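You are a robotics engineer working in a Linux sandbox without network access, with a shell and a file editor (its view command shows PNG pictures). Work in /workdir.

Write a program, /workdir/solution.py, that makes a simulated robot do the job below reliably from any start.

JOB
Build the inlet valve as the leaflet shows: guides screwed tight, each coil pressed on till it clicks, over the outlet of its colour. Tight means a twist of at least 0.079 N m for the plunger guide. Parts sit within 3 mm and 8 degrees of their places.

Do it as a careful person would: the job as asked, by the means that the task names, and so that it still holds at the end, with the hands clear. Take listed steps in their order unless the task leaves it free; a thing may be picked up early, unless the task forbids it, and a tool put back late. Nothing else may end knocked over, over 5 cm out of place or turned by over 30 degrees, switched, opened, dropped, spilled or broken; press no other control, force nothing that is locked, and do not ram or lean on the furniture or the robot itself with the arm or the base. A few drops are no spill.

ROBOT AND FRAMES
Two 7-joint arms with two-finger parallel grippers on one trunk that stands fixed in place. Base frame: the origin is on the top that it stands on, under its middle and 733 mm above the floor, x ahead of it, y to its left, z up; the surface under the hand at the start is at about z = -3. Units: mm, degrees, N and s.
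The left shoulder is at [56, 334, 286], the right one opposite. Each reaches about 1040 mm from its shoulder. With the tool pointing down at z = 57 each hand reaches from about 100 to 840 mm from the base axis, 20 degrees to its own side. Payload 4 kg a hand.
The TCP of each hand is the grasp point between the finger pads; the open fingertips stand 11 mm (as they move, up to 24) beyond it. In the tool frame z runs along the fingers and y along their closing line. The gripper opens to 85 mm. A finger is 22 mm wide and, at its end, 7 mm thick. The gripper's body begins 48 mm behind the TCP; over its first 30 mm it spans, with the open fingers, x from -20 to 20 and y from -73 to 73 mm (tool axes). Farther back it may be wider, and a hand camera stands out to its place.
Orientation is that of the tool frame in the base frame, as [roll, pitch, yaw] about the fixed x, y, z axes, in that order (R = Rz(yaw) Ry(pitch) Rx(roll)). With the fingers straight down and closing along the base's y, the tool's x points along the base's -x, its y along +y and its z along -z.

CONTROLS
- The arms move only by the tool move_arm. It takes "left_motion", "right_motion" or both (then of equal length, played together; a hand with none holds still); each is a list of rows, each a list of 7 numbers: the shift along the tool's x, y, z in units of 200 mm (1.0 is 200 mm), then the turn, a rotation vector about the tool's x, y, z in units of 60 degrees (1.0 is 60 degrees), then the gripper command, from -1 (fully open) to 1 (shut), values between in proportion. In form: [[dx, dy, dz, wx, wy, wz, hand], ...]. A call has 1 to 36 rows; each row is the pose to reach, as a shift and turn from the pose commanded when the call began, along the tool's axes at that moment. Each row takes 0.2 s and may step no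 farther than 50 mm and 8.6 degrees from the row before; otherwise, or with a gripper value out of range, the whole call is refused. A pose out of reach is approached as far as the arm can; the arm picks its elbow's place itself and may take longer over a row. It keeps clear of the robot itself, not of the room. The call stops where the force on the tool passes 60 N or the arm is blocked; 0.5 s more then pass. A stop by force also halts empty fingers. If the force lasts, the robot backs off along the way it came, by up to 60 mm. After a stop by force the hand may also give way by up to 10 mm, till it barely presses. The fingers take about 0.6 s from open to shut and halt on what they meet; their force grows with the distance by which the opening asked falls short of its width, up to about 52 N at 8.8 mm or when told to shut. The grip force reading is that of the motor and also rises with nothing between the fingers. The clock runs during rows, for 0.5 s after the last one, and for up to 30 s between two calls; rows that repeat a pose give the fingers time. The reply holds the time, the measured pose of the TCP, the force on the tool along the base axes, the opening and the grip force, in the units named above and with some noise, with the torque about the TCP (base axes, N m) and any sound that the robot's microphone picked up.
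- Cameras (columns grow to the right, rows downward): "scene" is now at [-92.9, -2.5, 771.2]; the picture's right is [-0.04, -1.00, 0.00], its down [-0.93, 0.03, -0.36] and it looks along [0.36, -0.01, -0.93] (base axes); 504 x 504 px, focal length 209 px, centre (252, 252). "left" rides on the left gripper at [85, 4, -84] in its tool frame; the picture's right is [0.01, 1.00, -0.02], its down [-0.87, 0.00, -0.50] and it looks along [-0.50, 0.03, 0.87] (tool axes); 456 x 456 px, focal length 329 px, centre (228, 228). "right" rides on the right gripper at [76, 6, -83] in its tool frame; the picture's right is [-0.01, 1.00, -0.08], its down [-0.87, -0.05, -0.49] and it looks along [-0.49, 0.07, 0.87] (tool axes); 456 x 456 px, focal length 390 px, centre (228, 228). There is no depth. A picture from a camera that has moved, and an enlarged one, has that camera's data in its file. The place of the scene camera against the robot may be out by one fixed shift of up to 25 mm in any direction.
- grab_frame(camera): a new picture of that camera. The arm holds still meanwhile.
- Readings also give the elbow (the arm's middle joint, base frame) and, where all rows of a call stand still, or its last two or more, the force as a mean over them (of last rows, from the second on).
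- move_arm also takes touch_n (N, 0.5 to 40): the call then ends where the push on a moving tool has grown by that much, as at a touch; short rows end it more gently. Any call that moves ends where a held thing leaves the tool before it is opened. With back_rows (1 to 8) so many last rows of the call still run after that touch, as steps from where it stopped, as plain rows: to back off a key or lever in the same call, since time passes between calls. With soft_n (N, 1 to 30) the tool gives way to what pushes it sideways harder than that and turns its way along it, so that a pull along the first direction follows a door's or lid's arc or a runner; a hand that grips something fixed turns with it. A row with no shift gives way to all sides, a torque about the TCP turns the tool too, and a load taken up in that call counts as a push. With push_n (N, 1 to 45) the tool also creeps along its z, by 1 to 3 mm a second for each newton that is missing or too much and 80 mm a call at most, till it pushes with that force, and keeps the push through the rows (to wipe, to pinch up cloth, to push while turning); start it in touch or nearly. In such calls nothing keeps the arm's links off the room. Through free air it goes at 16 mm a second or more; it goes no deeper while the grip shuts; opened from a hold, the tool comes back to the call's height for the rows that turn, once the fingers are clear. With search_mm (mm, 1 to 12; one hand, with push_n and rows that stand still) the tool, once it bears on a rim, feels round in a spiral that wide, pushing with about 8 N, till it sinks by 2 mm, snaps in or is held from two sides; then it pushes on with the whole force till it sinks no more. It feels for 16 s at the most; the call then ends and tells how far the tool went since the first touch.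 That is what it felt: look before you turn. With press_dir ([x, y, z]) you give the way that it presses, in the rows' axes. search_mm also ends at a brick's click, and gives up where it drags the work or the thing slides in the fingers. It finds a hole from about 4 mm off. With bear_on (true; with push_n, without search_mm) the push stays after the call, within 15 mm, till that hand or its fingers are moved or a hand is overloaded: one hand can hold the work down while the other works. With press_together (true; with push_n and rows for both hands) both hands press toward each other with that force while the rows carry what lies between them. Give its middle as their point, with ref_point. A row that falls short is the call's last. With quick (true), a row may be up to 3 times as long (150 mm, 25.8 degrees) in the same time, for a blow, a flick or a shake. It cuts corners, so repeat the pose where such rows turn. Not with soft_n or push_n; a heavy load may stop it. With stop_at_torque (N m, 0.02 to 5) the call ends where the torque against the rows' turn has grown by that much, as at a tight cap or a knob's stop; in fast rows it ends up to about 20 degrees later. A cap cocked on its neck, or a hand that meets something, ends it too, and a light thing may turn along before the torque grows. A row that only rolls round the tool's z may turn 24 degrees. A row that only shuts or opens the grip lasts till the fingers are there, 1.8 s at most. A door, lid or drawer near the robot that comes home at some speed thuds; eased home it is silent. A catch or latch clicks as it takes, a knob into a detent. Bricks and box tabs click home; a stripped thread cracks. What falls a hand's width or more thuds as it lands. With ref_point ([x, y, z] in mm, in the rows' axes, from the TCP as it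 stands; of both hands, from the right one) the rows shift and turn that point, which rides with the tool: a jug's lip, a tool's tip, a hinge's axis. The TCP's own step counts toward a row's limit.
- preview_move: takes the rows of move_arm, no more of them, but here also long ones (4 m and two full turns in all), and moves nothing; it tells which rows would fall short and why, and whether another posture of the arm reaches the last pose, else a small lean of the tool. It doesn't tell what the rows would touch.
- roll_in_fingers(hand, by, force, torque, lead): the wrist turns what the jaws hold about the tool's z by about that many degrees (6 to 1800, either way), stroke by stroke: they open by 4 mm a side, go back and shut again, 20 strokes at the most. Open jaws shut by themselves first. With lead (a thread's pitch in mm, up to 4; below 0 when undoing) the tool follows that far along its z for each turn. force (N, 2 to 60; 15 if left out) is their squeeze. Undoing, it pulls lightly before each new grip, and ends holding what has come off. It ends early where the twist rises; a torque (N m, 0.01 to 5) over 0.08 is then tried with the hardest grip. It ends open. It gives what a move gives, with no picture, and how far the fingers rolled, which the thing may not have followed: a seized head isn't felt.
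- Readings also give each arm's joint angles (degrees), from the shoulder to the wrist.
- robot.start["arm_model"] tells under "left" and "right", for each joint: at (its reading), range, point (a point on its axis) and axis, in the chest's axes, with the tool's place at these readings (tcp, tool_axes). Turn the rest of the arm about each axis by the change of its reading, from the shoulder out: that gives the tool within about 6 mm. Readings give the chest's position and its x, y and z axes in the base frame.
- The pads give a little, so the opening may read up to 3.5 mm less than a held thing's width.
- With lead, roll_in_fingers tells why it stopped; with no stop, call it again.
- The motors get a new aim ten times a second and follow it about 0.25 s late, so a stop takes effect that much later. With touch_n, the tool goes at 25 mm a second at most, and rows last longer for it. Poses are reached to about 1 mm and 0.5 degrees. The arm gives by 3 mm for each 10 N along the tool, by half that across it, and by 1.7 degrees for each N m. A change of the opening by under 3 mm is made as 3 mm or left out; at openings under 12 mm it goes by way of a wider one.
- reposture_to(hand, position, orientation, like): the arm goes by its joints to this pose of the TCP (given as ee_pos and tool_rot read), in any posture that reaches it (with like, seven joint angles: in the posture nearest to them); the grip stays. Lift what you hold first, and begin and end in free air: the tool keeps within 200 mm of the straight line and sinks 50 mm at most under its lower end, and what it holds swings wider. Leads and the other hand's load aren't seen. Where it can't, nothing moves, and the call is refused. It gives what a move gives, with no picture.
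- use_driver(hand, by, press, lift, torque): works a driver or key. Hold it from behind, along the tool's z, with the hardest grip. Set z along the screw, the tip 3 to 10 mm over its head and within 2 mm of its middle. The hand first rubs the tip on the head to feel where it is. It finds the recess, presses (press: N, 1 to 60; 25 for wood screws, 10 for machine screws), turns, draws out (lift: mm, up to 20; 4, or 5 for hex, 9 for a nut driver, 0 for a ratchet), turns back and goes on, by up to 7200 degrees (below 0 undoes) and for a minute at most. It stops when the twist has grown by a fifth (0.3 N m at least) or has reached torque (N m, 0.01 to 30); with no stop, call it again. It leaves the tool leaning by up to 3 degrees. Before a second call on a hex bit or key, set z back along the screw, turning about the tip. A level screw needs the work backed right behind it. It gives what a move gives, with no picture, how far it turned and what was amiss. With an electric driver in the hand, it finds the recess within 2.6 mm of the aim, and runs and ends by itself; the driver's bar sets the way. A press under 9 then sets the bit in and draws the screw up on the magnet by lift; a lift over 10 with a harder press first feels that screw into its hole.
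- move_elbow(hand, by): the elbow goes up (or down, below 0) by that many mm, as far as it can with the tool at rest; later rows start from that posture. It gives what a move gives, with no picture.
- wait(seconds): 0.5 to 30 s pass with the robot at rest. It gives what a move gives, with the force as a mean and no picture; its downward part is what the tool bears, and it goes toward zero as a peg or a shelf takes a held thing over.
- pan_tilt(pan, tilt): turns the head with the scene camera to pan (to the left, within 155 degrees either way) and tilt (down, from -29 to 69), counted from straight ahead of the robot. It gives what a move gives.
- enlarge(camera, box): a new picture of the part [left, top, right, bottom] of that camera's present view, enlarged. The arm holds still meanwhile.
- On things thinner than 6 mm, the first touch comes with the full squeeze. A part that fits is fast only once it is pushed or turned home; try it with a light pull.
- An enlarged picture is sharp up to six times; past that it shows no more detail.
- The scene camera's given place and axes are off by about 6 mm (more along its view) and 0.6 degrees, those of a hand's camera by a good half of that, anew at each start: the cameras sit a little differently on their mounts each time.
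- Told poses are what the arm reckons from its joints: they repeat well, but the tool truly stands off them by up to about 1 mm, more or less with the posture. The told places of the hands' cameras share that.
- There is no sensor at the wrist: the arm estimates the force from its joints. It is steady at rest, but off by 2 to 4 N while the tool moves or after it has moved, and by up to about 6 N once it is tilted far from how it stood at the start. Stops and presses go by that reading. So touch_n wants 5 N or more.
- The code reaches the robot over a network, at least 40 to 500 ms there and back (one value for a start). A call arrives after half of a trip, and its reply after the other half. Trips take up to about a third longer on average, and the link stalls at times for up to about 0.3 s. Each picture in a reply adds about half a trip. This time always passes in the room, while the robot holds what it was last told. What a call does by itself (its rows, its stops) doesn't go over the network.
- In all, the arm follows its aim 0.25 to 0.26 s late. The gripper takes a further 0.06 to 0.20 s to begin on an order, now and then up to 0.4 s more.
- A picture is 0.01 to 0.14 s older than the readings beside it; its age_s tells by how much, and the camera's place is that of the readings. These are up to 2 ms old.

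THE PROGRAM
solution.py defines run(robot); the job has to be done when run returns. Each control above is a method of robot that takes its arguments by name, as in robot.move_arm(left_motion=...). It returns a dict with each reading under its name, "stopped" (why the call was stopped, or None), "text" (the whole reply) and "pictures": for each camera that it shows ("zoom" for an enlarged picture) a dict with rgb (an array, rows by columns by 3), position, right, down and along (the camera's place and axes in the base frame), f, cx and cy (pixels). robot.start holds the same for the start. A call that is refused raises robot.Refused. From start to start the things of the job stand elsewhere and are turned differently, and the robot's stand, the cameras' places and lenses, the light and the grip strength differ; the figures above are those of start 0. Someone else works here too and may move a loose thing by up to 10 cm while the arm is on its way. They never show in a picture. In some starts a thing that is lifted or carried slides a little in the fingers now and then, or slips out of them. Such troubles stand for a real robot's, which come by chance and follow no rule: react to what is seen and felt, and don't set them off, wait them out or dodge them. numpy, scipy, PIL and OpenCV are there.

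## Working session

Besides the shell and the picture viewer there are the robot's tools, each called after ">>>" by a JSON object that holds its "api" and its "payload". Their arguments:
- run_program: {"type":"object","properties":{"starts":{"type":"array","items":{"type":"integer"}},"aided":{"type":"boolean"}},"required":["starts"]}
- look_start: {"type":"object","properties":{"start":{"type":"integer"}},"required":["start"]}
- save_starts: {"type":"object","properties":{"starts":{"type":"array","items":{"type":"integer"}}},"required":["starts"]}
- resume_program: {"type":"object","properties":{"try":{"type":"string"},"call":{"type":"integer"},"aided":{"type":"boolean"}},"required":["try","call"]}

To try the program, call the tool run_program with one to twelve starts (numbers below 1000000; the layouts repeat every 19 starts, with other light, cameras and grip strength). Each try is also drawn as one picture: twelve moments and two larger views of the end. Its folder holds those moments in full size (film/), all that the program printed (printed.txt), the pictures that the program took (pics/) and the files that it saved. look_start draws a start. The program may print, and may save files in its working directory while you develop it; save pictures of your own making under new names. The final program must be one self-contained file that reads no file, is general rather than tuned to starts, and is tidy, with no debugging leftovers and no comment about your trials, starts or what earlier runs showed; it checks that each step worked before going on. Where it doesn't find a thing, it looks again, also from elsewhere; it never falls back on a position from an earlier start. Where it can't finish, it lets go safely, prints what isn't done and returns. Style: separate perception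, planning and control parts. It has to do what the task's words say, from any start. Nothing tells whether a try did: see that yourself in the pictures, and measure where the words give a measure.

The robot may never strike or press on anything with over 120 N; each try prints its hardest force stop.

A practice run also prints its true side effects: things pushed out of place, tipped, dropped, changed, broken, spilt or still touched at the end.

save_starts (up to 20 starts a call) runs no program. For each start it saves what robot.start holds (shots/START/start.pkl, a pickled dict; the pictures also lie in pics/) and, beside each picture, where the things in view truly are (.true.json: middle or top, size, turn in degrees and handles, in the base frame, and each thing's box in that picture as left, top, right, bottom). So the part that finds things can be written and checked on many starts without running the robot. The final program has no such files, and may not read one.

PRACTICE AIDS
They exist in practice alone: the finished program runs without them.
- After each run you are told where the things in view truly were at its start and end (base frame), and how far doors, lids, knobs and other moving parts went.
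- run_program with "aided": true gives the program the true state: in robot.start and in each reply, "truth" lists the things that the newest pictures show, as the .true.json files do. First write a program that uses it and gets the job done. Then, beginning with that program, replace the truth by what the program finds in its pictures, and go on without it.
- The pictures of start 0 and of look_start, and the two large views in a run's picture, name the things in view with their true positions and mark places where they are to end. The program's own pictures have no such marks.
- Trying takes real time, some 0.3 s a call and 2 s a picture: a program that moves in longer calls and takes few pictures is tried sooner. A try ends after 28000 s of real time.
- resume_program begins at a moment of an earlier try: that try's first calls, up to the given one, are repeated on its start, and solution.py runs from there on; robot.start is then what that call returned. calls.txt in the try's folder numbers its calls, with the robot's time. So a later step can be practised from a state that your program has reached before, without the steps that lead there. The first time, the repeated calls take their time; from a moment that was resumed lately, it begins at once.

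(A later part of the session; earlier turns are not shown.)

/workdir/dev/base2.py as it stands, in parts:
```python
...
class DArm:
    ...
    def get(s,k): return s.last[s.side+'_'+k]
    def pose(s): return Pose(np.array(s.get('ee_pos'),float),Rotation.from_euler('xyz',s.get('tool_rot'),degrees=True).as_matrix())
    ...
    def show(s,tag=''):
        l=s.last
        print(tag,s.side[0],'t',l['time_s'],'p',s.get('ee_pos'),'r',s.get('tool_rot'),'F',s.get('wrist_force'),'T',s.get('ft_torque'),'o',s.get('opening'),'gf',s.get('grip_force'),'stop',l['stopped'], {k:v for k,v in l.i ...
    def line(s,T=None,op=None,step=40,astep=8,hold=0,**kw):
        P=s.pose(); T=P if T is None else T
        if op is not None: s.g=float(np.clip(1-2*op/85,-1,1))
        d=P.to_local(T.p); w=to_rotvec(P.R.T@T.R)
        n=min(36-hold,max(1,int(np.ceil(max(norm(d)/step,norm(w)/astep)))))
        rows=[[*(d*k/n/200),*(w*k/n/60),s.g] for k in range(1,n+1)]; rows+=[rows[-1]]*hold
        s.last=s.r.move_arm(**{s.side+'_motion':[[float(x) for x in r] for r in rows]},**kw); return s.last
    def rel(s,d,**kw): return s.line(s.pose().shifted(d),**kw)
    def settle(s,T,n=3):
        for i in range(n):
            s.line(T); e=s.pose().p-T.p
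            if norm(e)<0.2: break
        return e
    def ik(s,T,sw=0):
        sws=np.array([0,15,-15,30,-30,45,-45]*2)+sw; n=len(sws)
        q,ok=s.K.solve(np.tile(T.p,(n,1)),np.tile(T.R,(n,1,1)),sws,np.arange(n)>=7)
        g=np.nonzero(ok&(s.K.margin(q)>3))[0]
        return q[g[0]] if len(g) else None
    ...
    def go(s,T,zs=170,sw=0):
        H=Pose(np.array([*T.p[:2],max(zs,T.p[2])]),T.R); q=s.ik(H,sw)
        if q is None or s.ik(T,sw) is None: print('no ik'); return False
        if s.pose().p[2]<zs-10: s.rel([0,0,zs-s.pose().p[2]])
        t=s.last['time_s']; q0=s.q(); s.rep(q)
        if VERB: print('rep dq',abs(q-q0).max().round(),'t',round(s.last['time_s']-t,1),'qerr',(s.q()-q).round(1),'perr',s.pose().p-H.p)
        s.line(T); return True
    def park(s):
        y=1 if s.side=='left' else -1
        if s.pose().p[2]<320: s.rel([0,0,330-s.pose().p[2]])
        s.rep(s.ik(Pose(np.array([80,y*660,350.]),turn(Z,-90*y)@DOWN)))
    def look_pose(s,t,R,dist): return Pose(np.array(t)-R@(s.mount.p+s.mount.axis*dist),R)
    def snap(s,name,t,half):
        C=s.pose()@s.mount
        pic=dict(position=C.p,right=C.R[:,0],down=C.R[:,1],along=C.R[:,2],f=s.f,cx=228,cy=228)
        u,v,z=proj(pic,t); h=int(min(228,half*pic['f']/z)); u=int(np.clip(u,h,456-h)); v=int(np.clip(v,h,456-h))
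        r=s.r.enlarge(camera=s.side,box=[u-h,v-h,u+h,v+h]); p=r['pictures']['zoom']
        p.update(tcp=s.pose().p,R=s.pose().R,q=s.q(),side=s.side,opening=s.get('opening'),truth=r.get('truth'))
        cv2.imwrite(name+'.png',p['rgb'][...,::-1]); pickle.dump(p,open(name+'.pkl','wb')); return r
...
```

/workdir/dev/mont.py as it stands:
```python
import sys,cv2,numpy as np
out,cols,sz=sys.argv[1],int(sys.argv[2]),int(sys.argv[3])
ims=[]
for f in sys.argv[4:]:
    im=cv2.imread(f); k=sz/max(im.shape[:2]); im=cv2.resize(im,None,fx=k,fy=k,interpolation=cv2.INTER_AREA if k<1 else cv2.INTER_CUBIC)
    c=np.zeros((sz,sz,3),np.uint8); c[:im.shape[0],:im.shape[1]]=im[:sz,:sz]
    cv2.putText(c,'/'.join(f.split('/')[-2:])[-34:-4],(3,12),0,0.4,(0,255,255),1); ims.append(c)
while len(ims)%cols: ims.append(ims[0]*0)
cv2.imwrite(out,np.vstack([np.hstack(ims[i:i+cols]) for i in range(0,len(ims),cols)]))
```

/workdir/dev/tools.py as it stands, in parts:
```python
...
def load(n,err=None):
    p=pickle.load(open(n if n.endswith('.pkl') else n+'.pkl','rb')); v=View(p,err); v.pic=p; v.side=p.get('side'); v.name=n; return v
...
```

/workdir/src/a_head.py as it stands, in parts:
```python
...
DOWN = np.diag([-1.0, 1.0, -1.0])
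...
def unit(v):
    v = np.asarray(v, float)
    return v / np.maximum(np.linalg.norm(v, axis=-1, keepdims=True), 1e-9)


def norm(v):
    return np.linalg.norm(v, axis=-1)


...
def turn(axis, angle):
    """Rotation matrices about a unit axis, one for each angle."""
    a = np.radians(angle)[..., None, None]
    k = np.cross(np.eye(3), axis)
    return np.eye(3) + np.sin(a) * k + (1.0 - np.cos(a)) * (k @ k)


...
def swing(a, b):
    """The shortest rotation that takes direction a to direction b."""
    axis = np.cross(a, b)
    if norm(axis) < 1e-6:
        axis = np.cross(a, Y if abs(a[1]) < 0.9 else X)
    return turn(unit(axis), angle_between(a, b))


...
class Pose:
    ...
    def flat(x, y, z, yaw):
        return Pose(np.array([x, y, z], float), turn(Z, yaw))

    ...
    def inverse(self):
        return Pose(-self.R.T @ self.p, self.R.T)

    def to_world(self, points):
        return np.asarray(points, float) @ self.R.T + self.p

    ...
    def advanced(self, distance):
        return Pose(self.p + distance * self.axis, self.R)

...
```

```bash
cd /workdir; R=runs/011_start0; python dev/mont.py dev/m.png 4 380 $R/a0.png $R/a1.png $R/a3.png $R/b1.png $R/b3.png $R/b6.png $R/c1.png $R/c2.png $R/c3.png $R/c4.png $R/c5.png $R/c7.png; cat $R/calls.txt | head -70
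```

```text
1 10.1 s reposture_to
2 10.9 s move_arm
3 12.3 s move_arm
4 18.0 s reposture_to
5 19.2 s move_arm
6 20.1 s move_arm
7 20.9 s move_arm
8 21.7 s move_arm
9 22.5 s move_arm
10 23.4 s move_arm
11 24.2 s move_arm
12 25.3 s move_arm
13 25.4 s enlarge
14 26.8 s move_arm
15 26.9 s enlarge
16 28.4 s reposture_to
17 29.3 s move_arm
18 30.1 s move_arm
19 30.9 s move_arm
20 31.7 s move_arm
21 31.9 s enlarge
22 32.1 s enlarge
23 36.4 s move_arm
24 38.8 s move_arm
25 38.9 s enlarge
26 41.1 s move_arm
27 41.9 s move_arm
28 42.0 s enlarge
29 43.1 s move_arm
30 45.2 s reposture_to
31 46.4 s move_arm
32 47.3 s move_arm
33 48.2 s move_arm
34 49.0 s move_arm
35 49.8 s move_arm
36 50.6 s move_arm
37 51.5 s move_arm
38 53.5 s move_arm
39 54.9 s move_arm
40 55.9 s move_arm
41 56.0 s enlarge
42 58.2 s reposture_to
43 59.0 s move_arm
44 59.8 s move_arm
45 60.6 s move_arm
46 61.5 s move_arm
47 61.6 s enlarge
48 61.8 s enlarge
49 67.0 s move_arm
50 69.4 s move_arm
51 71.5 s move_arm
52 72.3 s move_arm
53 72.5 s enlarge
54 72.7 s enlarge
55 75.1 s move_arm
56 79.6 s reposture_to
57 80.8 s move_arm
58 82.0 s move_arm
59 83.6 s reposture_to
60 84.8 s move_arm
61 85.9 s move_arm
62 86.7 s move_arm
63 87.6 s move_arm
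64 89.6 s move_arm
65 91.0 s move_arm
66 91.1 s enlarge
67 92.2 s move_arm
68 99.6 s reposture_to
69 100.4 s move_arm
70 102.6 s move_arm
```

View /workdir/dev/m.png

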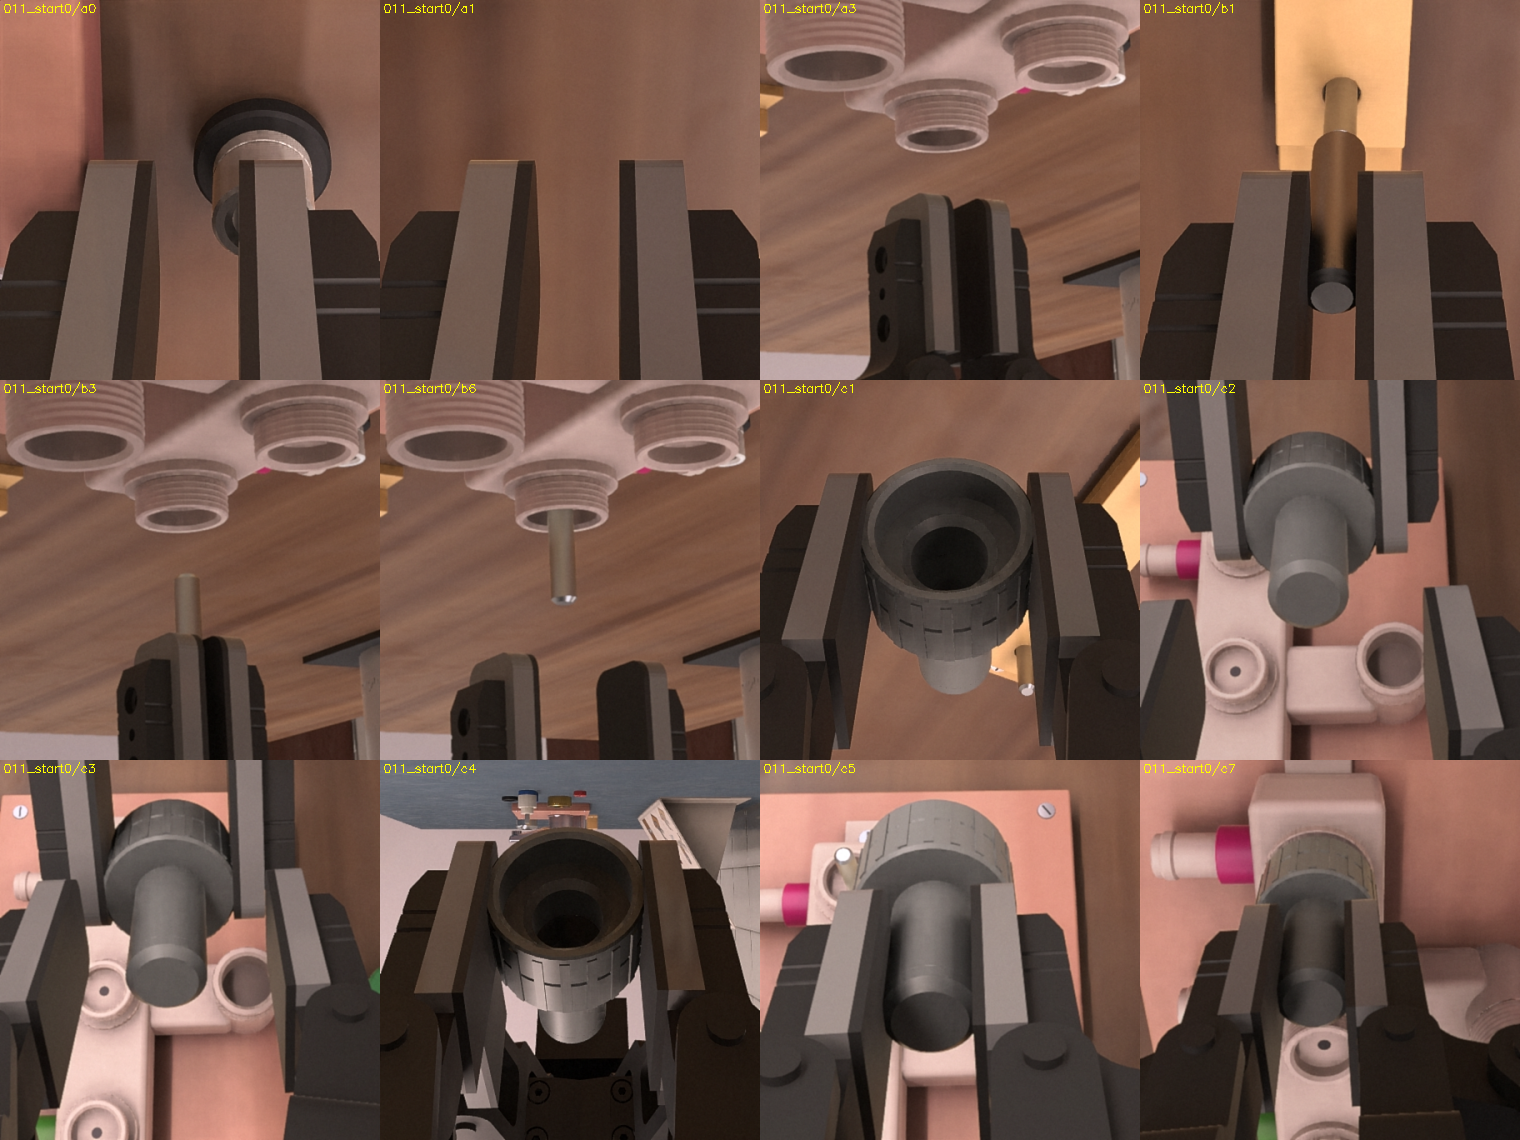

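```bash
cd /workdir; python - <<'E'
import json
for t in json.load(open('shots/0/pics/000_scene.true.json')) if True else []:
    print(t)
E
ls shots/0/pics
```

```text
time_s
things
000_left.json
000_left.png
000_left.true.json
000_right.json
000_right.png
000_right.true.json
000_scene.json
000_scene.png
000_scene.true.json
```

View /workdir/start0/pics/000_scene.png

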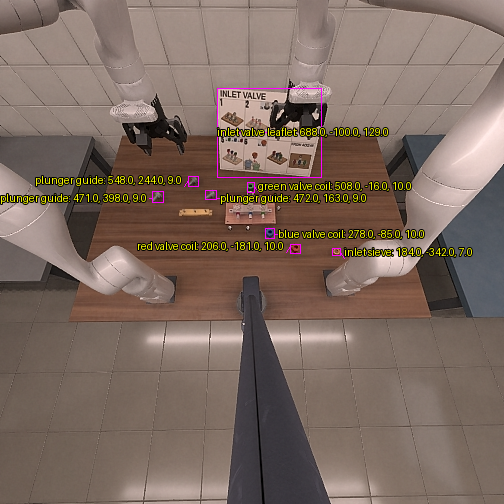

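```bash
cd /workdir; python - <<'E'
import json,pickle,glob
seen={}
for f in glob.glob('runs/0*_start0/*.pkl'):
    p=pickle.load(open(f,'rb'))
    if isinstance(p,dict) and p.get('truth') and '011' not in f:
        for t in p['truth']: seen[(t['name'],tuple(t['centre']))]=t
for k in sorted(seen): print(seen[k])
for t in json.load(open('shots/0/pics/000_scene.true.json'))['things']: print(t)
E
```

```text
{'name': 'steel plunger', 'centre': [391.0, 269.0, 14.0], 'size': [6.0, 6.0, 26.0], 'yaw': -92.0, 'tilt': 0, 'foot_top_z': [1.0, 27.0]}
{'name': 'valve diaphragm', 'centre': [309.0, 77.0, 4.0], 'size': [16.0, 16.0, 14.0], 'yaw': 160.0, 'tilt': 0, 'foot_top_z': [-3.0, 11.0]}
{'name': 'steel plunger', 'centre': [390.0, 224.0, 14.0], 'size': [6.0, 6.0, 26.0], 'yaw': -92.0, 'tilt': 0, 'foot_top_z': [1.0, 27.0]}
{'name': 'valve diaphragm', 'centre': [396.0, -134.0, 4.0], 'size': [16.0, 16.0, 14.0], 'yaw': 44.0, 'tilt': 0, 'foot_top_z': [-3.0, 11.0]}
{'name': 'steel plunger', 'centre': [389.0, 179.0, 14.0], 'size': [6.0, 6.0, 26.0], 'yaw': -92.0, 'tilt': 0, 'foot_top_z': [1.0, 27.0]}
{'name': 'inlet sieve', 'centre': [184.0, -342.0, 7.0], 'size': [24.0, 24.0, 20.0], 'yaw': -42.0, 'tilt': 0, 'foot_top_z': [-3.0, 17.0], 'box': [332, 248, 340, 255]}
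{'name': 'plunger guide', 'centre': [472.0, 163.0, 9.0], 'size': [27.0, 27.0, 46.0], 'yaw': 116.0, 'tilt': 103, 'foot_top_z': [-10.0, 27.0], 'box': [205, 190, 216, 199]}
{'name': 'red valve coil', 'centre': [206.0, -181.0, 10.0], 'size': [30.0, 36.0, 26.0], 'yaw': -19.0, 'tilt': 0, 'foot_top_z': [-3.0, 23.0], 'box': [290, 244, 300, 253]}
{'name': 'plunger guide', 'centre': [471.0, 398.0, 9.0], 'size': [27.0, 27.0, 46.0], 'yaw': 136.0, 'tilt': 103, 'foot_top_z': [-10.0, 27.0], 'box': [152, 191, 163, 202]}
{'name': 'blue valve coil', 'centre': [278.0, -85.0, 10.0], 'size': [30.0, 36.0, 26.0], 'yaw': -53.0, 'tilt': 0, 'foot_top_z': [-3.0, 23.0], 'box': [265, 228, 274, 238]}
{'name': 'plunger guide', 'centre': [548.0, 244.0, 9.0], 'size': [27.0, 27.0, 46.0], 'yaw': 128.0, 'tilt': 103, 'foot_top_z': [-10.0, 27.0], 'box': [188, 176, 198, 186]}
{'name': 'green valve coil', 'centre': [508.0, -16.0, 10.0], 'size': [30.0, 36.0, 26.0], 'yaw': -87.0, 'tilt': 0, 'foot_top_z': [-3.0, 23.0], 'box': [247, 182, 254, 192]}
{'name': 'inlet valve leaflet', 'centre': [688.0, -100.0, 129.0], 'size': [420.0, 193.0, 265.0], 'yaw': -98.0, 'tilt': 0, 'foot_top_z': [-3.0, 262.0], 'box': [217, 88, 321, 177]}
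```

```bash
cd /workdir; cat > dev/p6.py <<'E'
def tip(o): return np.sqrt(57.5**2-(o/2-5.5)**2)-33
def run(robot):
    L=DArm(robot,'left'); R=DArm(robot,'right'); T0=-3.3
    V=Pose.flat(382.58,-11.27,T0,-1.59)
    def side(n,t,h=45): R.last=L.last; R.snap(n,t,h)
    R.go(R.look_pose(V.to_world([0,20,60]),turn(Z,120)@turn(Y,-45)@DOWN,330))
    Rd=turn(Z,0)@DOWN
    def at(xy,ztip,o,Rr=None): return Pose(np.array([xy[0],xy[1],ztip+tip(o)]),Rd if Rr is None else Rr)
    S=V.to_world([0,52.45,0])
    # diaphragm
    D=(309.36,77.05); Rd=turn(Z,0)@DOWN
    L.line(op=28); L.go(at(D,40,12)); print(L.settle(at(D,20,12))); print(L.settle(at(D,T0+8,12))); L.show('down')
    L.line(op=8,hold=4); L.show('grip'); L.snap('a0',L.pose().advanced(24).p,22)
    L.rel([0,0,90]); L.show('up'); L.snap('a1',L.pose().advanced(24).p,22)
    L.go(at(S,T0+70,12),zs=130); print(L.settle(at(S,T0+66,12))); L.snap('a2',S+[0,0,58],28); side('a3',S+[0,0,60])
    L.line(at(S,T0+50,12),step=1,touch_n=6); L.show('touch'); print('tip z',L.pose().p[2]-tip(12)-T0)
    L.line(hold=8,push_n=15); L.show('push'); print('tip z',L.pose().p[2]-tip(12)-T0); side('a4',S+[0,0,60]); print(L.last['text'])
    L.line(op=28,hold=3); L.show('open'); L.rel([0,0,30]); L.snap('a5',S+[0,0,55],22)
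    print([t for t in L.last.get('truth',[]) if t['centre'][2]>30 and 'leaf' not in t['name']])
    # plunger
    P=(389.78,223.81)
    L.go(at(P,50,6,turn(Z,90)@DOWN)); Rd=turn(Z,90)@DOWN; print(L.settle(at(P,35,6))); print(L.settle(at(P,T0+20,6)))
    L.line(op=2,hold=4); L.show('grip'); L.rel([0,0,20],step=5); L.rel([0,0,70]); L.show('up'); L.snap('b1',L.pose().advanced(26).p,22)
    L.go(at(S,T0+85,6),zs=130); print(L.settle(at(S,T0+81,6))); L.snap('b2',S+[0,0,70],28); side('b3',S+[0,0,60])
    L.line(at(S,T0+60,6),step=1,touch_n=6); L.show('touch'); print('tip z',L.pose().p[2]-tip(6)-T0)
    L.line(hold=8,push_n=12); L.show('push'); print('tip z',L.pose().p[2]-tip(6)-T0); print(L.last['text'])
    L.line(op=28,hold=3); L.show('open'); L.rel([0,0,30]); L.snap('b5',S+[0,0,65],22); side('b6',S+[0,0,60])
    print([t for t in L.last.get('truth',[]) if t['centre'][2]>30 and 'leaf' not in t['name']])
    R.park()
    # guide: left takes the nut, right takes the tube
    a=np.array([-0.44,0.87,-0.21]); a=unit(a); G0=np.array([481.86,144.09,13.9]); N=G0+7*a
    Rg=turn(Z,116.8)@DOWN
    L.line(op=45); L.go(at(N,50,28,Rg)); L.settle(at(N,T0+6,28,Rg)); L.line(op=20,hold=4); L.show('grip')
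    A=L.pose(); Gt=A.inverse()@Pose(G0,swing(Z,a)); print(Gt.p,Gt.axis)
    L.rel([0,0,100])
    yaw=-90
    Rl=turn(Z,yaw)@turn(Y,-50)@DOWN
    Gp=np.array([420,-10,170.]); H=Pose(Gp-Rl@Gt.p,Rl)
    L.go(H,zs=200); G=L.pose()@Gt; L.show('present')
    Rr=swing(-Z,-G.axis)@turn(Z,-90)@DOWN
    B=Pose(G.p+G.axis*(26+tip(14)),Rr); print(R.ik(B))
    R.line(op=35); R.go(B.advanced(-70),zs=230); R.settle(B.advanced(-35))
    R.settle(B); R.show('at')
    R.line(op=6,hold=4); R.show('grip'); L.last=R.last; L.show()
    L.line(op=45,hold=3); L.line(L.pose().advanced(-60)); L.last=R.last=L.last
    L.go(L.look_pose(V.to_world([0,52,60]),turn(Z,-60)@turn(Y,-45)@DOWN,330),zs=250); R.last=L.last
    R.snap('c5',R.pose().advanced(30).p,30)
    Rd=turn(Z,-90)@DOWN
    R.go(at(S,T0+115,14,Rd),zs=170); R.snap('c6',S+[0,0,85],40)
    print(R.settle(at(S,T0+110,14,Rd)))
    R.line(at(S,T0+60,14,Rd),step=1.5,touch_n=6); R.show('touch'); print('tip z',R.pose().p[2]-tip(14)-T0)
    R.snap('c7',S+[0,0,65],40); L.last=R.last; L.snap('c8',S+[0,0,60],40)
    print(R.last.get('truth'))
E
cat src/a_head.py src/d_kin.py dev/base2.py dev/p6.py > solution.py
```

```text
(no output)
```

>>> {"api": "run_program", "payload": {"starts": [0], "aided": true}}

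```text
start 0: the program crashed; ended at 123 s after 83 calls; force stops 0; side effects: iv guide0 is still touched; picture: runs/012_start0/film.png
truly, at the start (base frame, mm): steel plunger middle [391.0, 269.0, 14.0], turned -92.0 degrees; valve diaphragm middle [309.0, 77.0, 4.0], turned 160.0 degrees; steel plunger middle [390.0, 224.0, 14.0], turned -92.0 degrees; valve diaphragm middle [396.0, -134.0, 4.0], turned 44.0 degrees; steel plunger middle [389.0, 179.0, 14.0], turned -92.0 degrees; inlet sieve middle [184.0, -342.0, 7.0], turned -42.0 degrees; plunger guide middle [472.0, 163.0, 9.0], turned 116.0 degrees; red valve coil middle [206.0, -181.0, 10.0], turned -19.0 degrees; plunger guide middle [471.0, 398.0, 9.0], turned 136.0 degrees; blue valve coil middle [278.0, -85.0, 10.0], turned -53.0 degrees; plunger guide middle [548.0, 244.0, 9.0], turned 128.0 degrees; green valve coil middle [508.0, -16.0, 10.0], turned -87.0 degrees; inlet valve leaflet middle [688.0, -100.0, 129.0], turned -98.0 degrees
truly, at the end (base frame, mm): valve diaphragm middle [306.0, 3.0, 4.0], turned -71.0 degrees; steel plunger middle [391.0, 269.0, 14.0], turned -92.0 degrees; valve diaphragm middle [384.0, 41.0, 50.0], turned 159.0 degrees; steel plunger middle [384.0, 41.0, 62.0], turned -92.0 degrees; steel plunger middle [389.0, 179.0, 14.0], turned -92.0 degrees; inlet sieve middle [184.0, -342.0, 7.0], turned -42.0 degrees; plunger guide middle [420.0, -28.0, 184.0], turned 91.0 degrees; red valve coil middle [206.0, -181.0, 10.0], turned -19.0 degrees; plunger guide middle [471.0, 398.0, 9.0], turned 136.0 degrees; blue valve coil middle [278.0, -85.0, 10.0], turned -53.0 degrees; plunger guide middle [548.0, 244.0, 9.0], turned 128.0 degrees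; green valve coil middle [508.0, -16.0, 10.0], turned -87.0 degrees; inlet valve leaflet middle [688.0, -100.0, 129.0], turned -98.0 degrees
7.1, -343.0, 561.8]
left joints allow a turn about the tool's z of: [190.0, -280.0]
chest position: [-0.1, -0.1, 285.9]
chest axes: [[1.0, 0.0, 0.0001], [0.0, 1.0, 0.0], [-0.0001, 0.0, 1.0]]
head pan, tilt: [-2.1, 68.8]
open l t 73.5 p [384.4, 40.6, 88.9] r [-179.8, 0.1, -90.0] F [0.0, 0.6, -0.1] T [-0.05, -0.08, -0.05] o 28.0 gf 0.0 stop None {}
[{'name': 'valve diaphragm', 'centre': [384.0, 41.0, 50.0], 'size': [16.0, 16.0, 14.0], 'yaw': 159.0, 'tilt': 0, 'foot_top_z': [43.0, 57.0]}, {'name': 'steel plunger', 'centre': [384.0, 41.0, 62.0], 'size': [6.0, 6.0, 26.0], 'yaw': -92.0, 'tilt': 0, 'foot_top_z': [49.0, 75.0]}]
grip l t 92.0 p [478.4, 150.4, 26.6] r [179.9, 0.2, -63.3] F [0.7, -0.9, -1.3] T [0.27, 0.06, 0.06] o 26.8 gf 30.4 stop None {}
[ 7.24 -0.28 12.67] [-0.98  0.    0.21]
present l t 102.8 p [420.1, -5.7, 183.7] r [180.0, 50.3, 90.3] F [1.9, -0.6, -0.5] T [0.01, 0.16, -0.31] o 26.8 gf 30.9 stop None {}
[  5.45  27.91   0.06 120.09 -71.19  56.13 140.09]
at r t 117.4 p [419.6, -50.5, 201.1] r [-179.8, -52.1, 89.8] F [0.0, -0.2, -1.4] T [0.3, -0.39, -0.06] o 35.2 gf 0.1 stop None {}
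grip r t 119.4 p [419.5, -50.5, 200.9] r [-179.8, -52.1, 89.8] F [-0.1, -0.3, -1.3] T [0.3, -0.36, -0.06] o 14.4 gf 43.8 stop None {}
 l t 119.4 p [420.0, -5.7, 183.9] r [180.0, 50.2, 90.3] F [1.8, -0.5, -0.7] T [0.0, 0.12, -0.28] o 26.8 gf 31.0 stop None {}
no ik
Traceback (most recent call last):
  File "solution.py", line 282, in run
    R.go(at(S,T0+115,14,Rd),zs=170); R.snap('c6',S+[0,0,85],40)
    ~~~~^^^^^^^^^^^^^^^^^^^^^^^^^^^
  File "solution.py", line 215, in go
    t=s.last['time_s']; q0=s.q(); s.rep(q)
                                  ~~~~~^^^
  File "solution.py", line 210, in rep
    s.last=s.r.reposture_to(hand=s.side,position=T.p.tolist(),orientation=Rotation.from_matrix(T.R).as_euler('xyz',degrees=True).tolist(),like=[float(x) for x in q])
           ~~~~~~~~~~~~~~~~^^^^^^^^^^^^^^^^^^^^^^^^^^^^^^^^^^^^^^^^^^^^^^^^^^^^^^^^^^^^^^^^^^^^^^^^^^^^^^^^^^^^^^^^^^^^^^^^^^^^^^^^^^^^^^^^^^^^^^^^^^^^^^^^^^^^^^^^^^
Refused: it found no way there; nothing moved
```

```bash
cd /workdir; grep -v "^[a-z_]* *[a-z_ ,']*:" runs/012_start0/printed.txt | cut -c1-260 | head -40; tail -5 runs/012_start0/calls.txt
```

```text
[-0.36  0.85 -0.6 ]
[-0.46  0.05 -0.4 ]
down l t 23.5 p [308.9, 77.1, 28.8] r [180.0, 0.0, -179.9] F [-1.4, -0.2, 0.2] T [0.09, -0.33, -0.03] o 27.6 gf 0.2 stop None {}
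grip l t 25.5 p [308.8, 77.2, 28.8] r [-180.0, 0.5, -179.9] F [-1.3, -0.2, 0.2] T [0.11, -0.34, -0.01] o 10.0 gf 9.9 stop None {}
up l t 27.1 p [309.2, 76.7, 119.1] r [-179.8, 0.2, -179.9] F [0.9, -1.1, -0.9] T [0.13, 0.15, 0.03] o 10.0 gf 9.1 stop None {}
[ 0.36 -0.26  0.  ]
touch l t 37.3 p [383.7, 41.8, 75.0] r [-179.9, 0.2, -179.9] F [-0.8, -1.2, 0.5] T [0.25, -0.22, 0.14] o 10.0 gf 9.2 stop stopped in row 17 (left hand): the force on the tool changed by as much as was asked; the commanded pose now lies on the row's line, as fa
tip z 53.802173954139796
push l t 39.7 p [384.7, 41.5, 71.8] r [-179.9, 0.1, -179.9] F [-0.9, 0.0, 13.3] T [0.63, 0.05, 0.11] o 10.0 gf 10.0 stop None {}
tip z 50.60217395413979
open l t 42.2 p [384.9, 41.2, 71.8] r [-179.9, -0.1, -179.9] F [-0.3, -2.8, -0.2] T [0.49, -0.16, 0.06] o 28.4 gf 0.0 stop None {}
[{'name': 'valve diaphragm', 'centre': [385.0, 41.0, 50.0], 'size': [16.0, 16.0, 14.0], 'yaw': 162.0, 'tilt': 0, 'foot_top_z': [43.0, 57.0]}]
[ 0.12  0.09 -0.45]
[-0.18 -0.31  0.95]
grip l t 56.6 p [389.5, 223.4, 42.0] r [179.8, 0.0, -90.0] F [-0.3, -0.5, -1.8] T [0.11, -0.04, -0.05] o 6.4 gf 49.4 stop None {}
up l t 59.1 p [389.3, 224.1, 131.6] r [179.9, -0.1, -90.0] F [-0.7, -0.9, -1.9] T [0.23, -0.2, 0.0] o 6.0 gf 50.4 stop None {}
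[-0.14  0.94 -0.45]
touch l t 68.9 p [383.9, 41.3, 89.4] r [-179.8, 0.0, -90.0] F [0.5, -0.3, 1.4] T [0.08, 0.04, -0.05] o 6.0 gf 50.6 stop stopped in row 16 (left hand): the force on the tool changed by as much as was asked; the commanded pose now lies on the row's line, as far 
tip z 68.25437353461972
push l t 71.3 p [384.5, 40.5, 88.5] r [-179.6, 0.0, -90.0] F [-1.6, 2.2, 10.8] T [0.06, -0.14, -0.03] o 6.0 gf 50.1 stop None {}
tip z 67.35437353461971
open l t 73.5 p [384.4, 40.6, 88.9] r [-179.8, 0.1, -90.0] F [0.0, 0.6, -0.1] T [-0.05, -0.08, -0.05] o 28.0 gf 0.0 stop None {}
[{'name': 'valve diaphragm', 'centre': [384.0, 41.0, 50.0], 'size': [16.0, 16.0, 14.0], 'yaw': 159.0, 'tilt': 0, 'foot_top_z': [43.0, 57.0]}, {'name': 'steel plunger', 'centre': [384.0, 41.0, 62.0], 'size': [6.0, 6.0, 26.0], 'yaw': -92.0, 'tilt': 0, 'foot_top_
grip l t 92.0 p [478.4, 150.4, 26.6] r [179.9, 0.2, -63.3] F [0.7, -0.9, -1.3] T [0.27, 0.06, 0.06] o 26.8 gf 30.4 stop None {}
[ 7.24 -0.28 12.67] [-0.98  0.    0.21]
present l t 102.8 p [420.1, -5.7, 183.7] r [180.0, 50.3, 90.3] F [1.9, -0.6, -0.5] T [0.01, 0.16, -0.31] o 26.8 gf 30.9 stop None {}
[  5.45  27.91   0.06 120.09 -71.19  56.13 140.09]
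at r t 117.4 p [419.6, -50.5, 201.1] r [-179.8, -52.1, 89.8] F [0.0, -0.2, -1.4] T [0.3, -0.39, -0.06] o 35.2 gf 0.1 stop None {}
grip r t 119.4 p [419.5, -50.5, 200.9] r [-179.8, -52.1, 89.8] F [-0.1, -0.3, -1.3] T [0.3, -0.36, -0.06] o 14.4 gf 43.8 stop None {}
 l t 119.4 p [420.0, -5.7, 183.9] r [180.0, 50.2, 90.3] F [1.8, -0.5, -0.7] T [0.0, 0.12, -0.28] o 26.8 gf 31.0 stop None {}
no ik
Traceback (most recent call last):
  File "solution.py", line 282, in run
    R.go(at(S,T0+115,14,Rd),zs=170); R.snap('c6',S+[0,0,85],40)
    ~~~~^^^^^^^^^^^^^^^^^^^^^^^^^^^
  File "solution.py", line 215, in go
78 117.4 s move_arm
79 119.4 s move_arm
80 121.2 s move_arm
81 122.3 s move_arm
82 122.4 s enlarge
```

```bash
cd /workdir; cat > dev/p7.py <<'E'
def tip(o): return np.sqrt(57.5**2-(o/2-5.5)**2)-33
def extra(r): return {k:v for k,v in r.items() if not k.startswith(('left_','right_','chest','head')) and 'allow a turn' not in k and k not in('text','pictures','time_s','stopped','truth','arm_model')}
def run(robot):
    print(robot.start.keys())
    st=pickle.load(open('/workdir/shots/0/start.pkl','rb')) if 'arm_model' not in robot.start else None
    if st: 
        robot.start['arm_model']=st['arm_model']
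    r=robot.grab_frame(camera='left'); pl=r['pictures']['left']
    r=robot.grab_frame(camera='right'); pr=r['pictures']['right']
    robot.start.update(r); robot.start['pictures']={'left':pl,'right':pr}
    L=DArm(robot,'left'); R=DArm(robot,'right'); T0=-3.3; R.g=1-2*6/85; L.g=-1
    V=Pose.flat(382.58,-11.27,T0,-1.59); S=V.to_world([0,52.45,0])
    def at(xy,ztip,o,Rr=None): return Pose(np.array([xy[0],xy[1],ztip+tip(o)]),Rd if Rr is None else Rr)
    L.park(); R.last=L.last
    Rd=turn(Z,-90)@DOWN
    R.go(at(S,T0+125,14,Rd),zs=170); R.snap('c6',S+[0,0,85],40)
    print(R.settle(at(S,T0+110,14,Rd)))
    R.line(at(S,T0+60,14,Rd),step=1.5,touch_n=6); R.show('touch'); print('tip z',R.pose().p[2]-tip(14)-T0)
    R.snap('c7',S+[0,0,65],40)
    print([t for t in R.last.get('truth',[])])
    R.last=robot.roll_in_fingers(hand='right',by=720,force=30,torque=0.1,lead=1.5); R.show('roll'); print(R.last['text'])
    print('tip z',R.pose().p[2]-tip(14)-T0)
    R.snap('c8',S+[0,0,65],40)
    print([t for t in R.last.get('truth',[])])
E
cat src/a_head.py src/d_kin.py dev/base2.py dev/p7.py > solution.py
```

```text
(no output)
```

>>> {"api": "resume_program", "payload": {"try": "012_start0", "call": 82, "aided": true}}

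```text
start 0: the program ran to its end; ended at 201 s after 14 calls; force stops 0; side effects: none; picture: runs/013_start0/film.png
truly, at the start (base frame, mm): steel plunger middle [391.0, 269.0, 14.0], turned -92.0 degrees; valve diaphragm middle [309.0, 77.0, 4.0], turned 160.0 degrees; steel plunger middle [390.0, 224.0, 14.0], turned -92.0 degrees; valve diaphragm middle [396.0, -134.0, 4.0], turned 44.0 degrees; steel plunger middle [389.0, 179.0, 14.0], turned -92.0 degrees; inlet sieve middle [184.0, -342.0, 7.0], turned -42.0 degrees; plunger guide middle [472.0, 163.0, 9.0], turned 116.0 degrees; red valve coil middle [206.0, -181.0, 10.0], turned -19.0 degrees; plunger guide middle [471.0, 398.0, 9.0], turned 136.0 degrees; blue valve coil middle [278.0, -85.0, 10.0], turned -53.0 degrees; plunger guide middle [548.0, 244.0, 9.0], turned 128.0 degrees; green valve coil middle [508.0, -16.0, 10.0], turned -87.0 degrees; inlet valve leaflet middle [688.0, -100.0, 129.0], turned -98.0 degrees
truly, at the end (base frame, mm): valve diaphragm middle [306.0, 3.0, 4.0], turned -71.0 degrees; valve diaphragm middle [396.0, -134.0, 4.0], turned 44.0 degrees; inlet sieve middle [184.0, -342.0, 7.0], turned -42.0 degrees; plunger guide middle [384.0, 41.0, 63.0], turned 94.0 degrees; red valve coil middle [206.0, -181.0, 10.0], turned -19.0 degrees; plunger guide middle [471.0, 398.0, 9.0], turned 136.0 degrees; blue valve coil middle [278.0, -85.0, 10.0], turned -53.0 degrees; plunger guide middle [548.0, 244.0, 9.0], turned 128.0 degrees; green valve coil middle [508.0, -16.0, 10.0], turned -87.0 degrees; inlet valve leaflet middle [688.0, -100.0, 129.0], turned -98.0 degrees
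t: [179.7, -0.5, -27.2]
right_wrist_force: [-1.1, -0.1, 0.1]
right_mean force: [-0.88, -0.04, -0.01]
right_ft_torque: [0.16, -0.18, 0.03]
right_opening: 22.0
right_grip_force: 0.1
right_joint angles: [59.6, 39.2, 16.7, 94.7, -13.4, 48.2, -64.7]
right_elbow: [199.9, -101.9, 611.1]
chest position: [-0.1, -0.1, 285.9]
chest axes: [[1.0, 0.0, 0.0], [0.0, 1.0, 0.0], [0.0, 0.0, 1.0]]
head pan, tilt: [-2.1, 68.8]
fingers rolled: 686.0
strokes: 6
stopped: the twist at the wrist rose to the torque asked for
tip z 69.41956854720034
[{'name': 'valve diaphragm', 'centre': [306.0, 3.0, 4.0], 'size': [16.0, 16.0, 14.0], 'yaw': -71.0, 'tilt': 0, 'foot_top_z': [-3.0, 11.0]}, {'name': 'steel plunger', 'centre': [391.0, 269.0, 14.0], 'size': [6.0, 6.0, 26.0], 'yaw': -92.0, 'tilt': 0, 'foot_top_z': [1.0, 27.0]}, {'name': 'valve diaphragm', 'centre': [384.0, 41.0, 50.0], 'size': [16.0, 16.0, 14.0], 'yaw': 159.0, 'tilt': 0, 'foot_top_z': [43.0, 57.0]}, {'name': 'steel plunger', 'centre': [384.0, 41.0, 62.0], 'size': [6.0, 6.0, 26.0], 'yaw': -92.0, 'tilt': 0, 'foot_top_z': [49.0, 75.0]}, {'name': 'valve diaphragm', 'centre': [396.0, -134.0, 4.0], 'size': [16.0, 16.0, 14.0], 'yaw': 44.0, 'tilt': 0, 'foot_top_z': [-3.0, 11.0]}, {'name': 'steel plunger', 'centre': [389.0, 179.0, 14.0], 'size': [6.0, 6.0, 26.0], 'yaw': -92.0, 'tilt': 0, 'foot_top_z': [1.0, 27.0]}, {'name': 'inlet sieve', 'centre': [184.0, -342.0, 7.0], 'size': [24.0, 24.0, 20.0], 'yaw': -42.0, 'tilt': 0, 'foot_top_z': [-3.0, 17.0]}, {'name': 'plunger guide', 'centre': [384.0, 41.0, 63.0], 'size': [27.0, 27.0, 46.0], 'yaw': 94.0, 'tilt': 0, 'foot_top_z': [40.0, 86.0]}, {'name': 'red valve coil', 'centre': [206.0, -181.0, 10.0], 'size': [30.0, 36.0, 26.0], 'yaw': -19.0, 'tilt': 0, 'foot_top_z': [-3.0, 23.0]}, {'name': 'plunger guide',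 'centre': [471.0, 398.0, 9.0], 'size': [27.0, 27.0, 46.0], 'yaw': 136.0, 'tilt': 103, 'foot_top_z': [-10.0, 27.0]}, {'name': 'blue valve coil', 'centre': [278.0, -85.0, 10.0], 'size': [30.0, 36.0, 26.0], 'yaw': -53.0, 'tilt': 0, 'foot_top_z': [-3.0, 23.0]}, {'name': 'plunger guide', 'centre': [548.0, 244.0, 9.0], 'size': [27.0, 27.0, 46.0], 'yaw': 128.0, 'tilt': 103, 'foot_top_z': [-10.0, 27.0]}, {'name': 'green valve coil', 'centre': [508.0, -16.0, 10.0], 'size': [30.0, 36.0, 26.0], 'yaw': -87.0, 'tilt': 0, 'foot_top_z': [-3.0, 23.0]}, {'name': 'inlet valve leaflet', 'centre': [688.0, -100.0, 129.0], 'size': [420.0, 193.0, 265.0], 'yaw': -98.0, 'tilt': 0, 'foot_top_z': [-3.0, 262.0]}]
```

```bash
cd /workdir; cut -c1-420 runs/013_start0/printed.txt | head -40; cat runs/013_start0/calls.txt | tail -16;  R=runs/013_start0; python dev/mont.py dev/m.png 3 456 $R/c6.png $R/c7.png $R/c8.png
```

```text
dict_keys(['stopped', 'text', 'time_s', 'left_ee_pos', 'left_tool_rot', 'left_wrist_force', 'left_ft_torque', 'left_opening', 'left_grip_force', 'left_joint angles', 'left_elbow', 'right_ee_pos', 'right_tool_rot', 'right_wrist_force', 'right_ft_torque', 'right_opening', 'right_grip_force', 'right_joint angles', 'right_elbow', 'chest position', 'chest axes', 'head pan, tilt', '2.65 times; it has an f, cx and cy of its
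[-0.04  0.24 -0.08]
touch r t 144.7 p [384.2, 40.7, 93.4] r [-179.9, 0.3, 90.2] F [-0.5, -0.7, 0.8] T [0.25, -0.16, 0.12] o 14.4 gf 43.9 stop stopped in row 27 (right hand): the force on the tool changed by as much as was asked; the commanded pose now lies on the row's line, as far along as the tool got {'stopped in row 27 (right hand)': "the force on the tool changed by as much as was asked; the commanded pose now lies on the row's lin
tip z 72.21956854720035
[{'name': 'valve diaphragm', 'centre': [306.0, 3.0, 4.0], 'size': [16.0, 16.0, 14.0], 'yaw': -71.0, 'tilt': 0, 'foot_top_z': [-3.0, 11.0]}, {'name': 'steel plunger', 'centre': [391.0, 269.0, 14.0], 'size': [6.0, 6.0, 26.0], 'yaw': -92.0, 'tilt': 0, 'foot_top_z': [1.0, 27.0]}, {'name': 'valve diaphragm', 'centre': [384.0, 41.0, 50.0], 'size': [16.0, 16.0, 14.0], 'yaw': 159.0, 'tilt': 0, 'foot_top_z': [43.0, 57.0]}, {'
roll r t 200.6 p [383.9, 40.2, 90.6] r [179.7, -0.5, -27.2] F [-1.1, -0.1, 0.1] T [0.16, -0.18, 0.03] o 22.0 gf 0.1 stop the twist at the wrist rose to the torque asked for {'fingers rolled': 686.0, 'strokes': 6}
time_s: 200.6
left_ee_pos: [80.0, 660.1, 350.4]
left_tool_rot: [-180.0, 0.0, 89.8]
left_wrist_force: [1.7, -1.0, -1.6]
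left_mean force: [1.59, -0.85, -1.67]
left_ft_torque: [0.34, 0.2, -0.05]
left_opening: 85.2
left_grip_force: 0.0
left_joint angles: [-73.0, 2.4, 14.5, 96.1, -0.6, 81.6, -2.2]
left_elbow: [60.0, 349.8, 705.9]
right_ee_pos: [383.9, 40.2, 90.6]
right_tool_rot: [179.7, -0.5, -27.2]
right_wrist_force: [-1.1, -0.1, 0.1]
right_mean force: [-0.88, -0.04, -0.01]
right_ft_torque: [0.16, -0.18, 0.03]
right_opening: 22.0
right_grip_force: 0.1
right_joint angles: [59.6, 39.2, 16.7, 94.7, -13.4, 48.2, -64.7]
right_elbow: [199.9, -101.9, 611.1]
chest position: [-0.1, -0.1, 285.9]
chest axes: [[1.0, 0.0, 0.0], [0.0, 1.0, 0.0], [0.0, 0.0, 1.0]]
head pan, tilt: [-2.1, 68.8]
fingers rolled: 686.0
strokes: 6
stopped: the twist at the wrist rose to the torque asked for
tip z 69.41956854720034
[{'name': 'valve diaphragm', 'centre': [306.0, 3.0, 4.0], 'size': [16.0, 16.0, 14.0], 'yaw': -71.0, 'tilt': 0, 'foot_top_z': [-3.0, 11.0]}, {'name': 'steel plunger', 'centre': [391.0, 269.0, 14.0], 'size': [6.0, 6.0, 26.0], 'yaw': -92.0, 'tilt': 0, 'foot_top_z': [1.0, 27.0]}, {'name': 'valve diaphragm', 'centre': [384.0, 41.0, 50.0], 'size': [16.0, 16.0, 14.0], 'yaw': 159.0, 'tilt': 0, 'foot_top_z': [43.0, 57.0]}, {'
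81 122.3 s move_arm
82 122.4 s enlarge
83 122.6 s grab_frame
84 122.8 s grab_frame
85 124.2 s move_arm
86 129.2 s reposture_to
87 135.1 s reposture_to
88 135.9 s move_arm
89 136.0 s enlarge
90 136.9 s move_arm
91 137.8 s move_arm
92 138.6 s move_arm
93 144.7 s move_arm
94 144.8 s enlarge
95 200.6 s roll_in_fingers
96 200.7 s enlarge
```

View /workdir/dev/m.png

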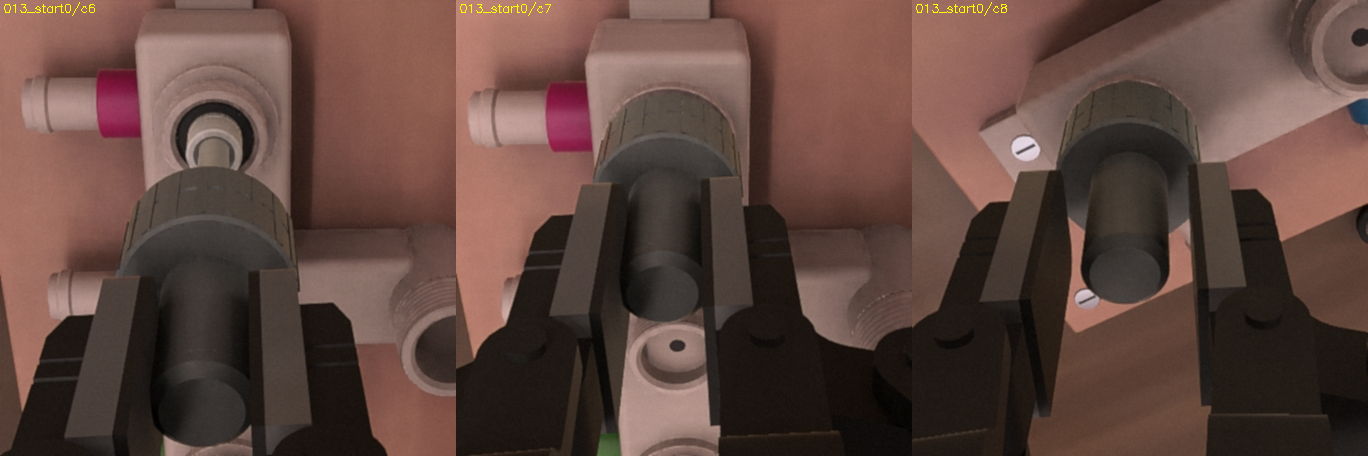

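```bash
cd /workdir; grep -o "{'name': 'plunger guide', 'centre': \[38[^}]*}" runs/013_start0/printed.txt; cat > dev/res.py <<'E'
def tip(o): return np.sqrt(57.5**2-(o/2-5.5)**2)-33
def extra(r): return {k:v for k,v in r.items() if not k.startswith(('left_','right_','chest','head')) and 'allow a turn' not in k and k not in('text','pictures','time_s','stopped','truth','arm_model')}
def resume(robot):
    r=robot.grab_frame(camera='left'); pl=r['pictures']['left']
    r=robot.grab_frame(camera='right'); pr=r['pictures']['right']
    am=robot.start['arm_model']; robot.start.update(r); robot.start['pictures']={'left':pl,'right':pr}; robot.start['arm_model']=am
    return DArm(robot,'left'),DArm(robot,'right')
def tr(r,name,near=None):
    return [(t['centre'],t['yaw'],t['tilt']) for t in r.get('truth',[]) if name in t['name'] and (near is None or norm(np.array(t['centre'][:2])-near[:2])<30)]
E
cat > dev/p8.py <<'E'
def run(robot):
    L,R=resume(robot); T0=-3.3
    V=Pose.flat(382.58,-11.27,T0,-1.59); S=V.to_world([0,52.45,0])
    for tq in (0.1,0.1,0.12,0.14,0.17,0.2,0.25,0.3,0.4,0.5):
        R.last=robot.roll_in_fingers(hand='right',by=90,force=30,torque=tq,lead=1.5); R.show('roll %g'%tq)
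        print('    ',tr(robot.grab_frame(camera='right'),'guide',S))
E
cat src/a_head.py src/d_kin.py dev/base2.py dev/res.py dev/p8.py > solution.py
```

```text
{'name': 'plunger guide', 'centre': [384.0, 41.0, 66.0], 'size': [27.0, 27.0, 46.0], 'yaw': 91.0, 'tilt': 0, 'foot_top_z': [43.0, 89.0]}
{'name': 'plunger guide', 'centre': [384.0, 41.0, 63.0], 'size': [27.0, 27.0, 46.0], 'yaw': 94.0, 'tilt': 0, 'foot_top_z': [40.0, 86.0]}
```

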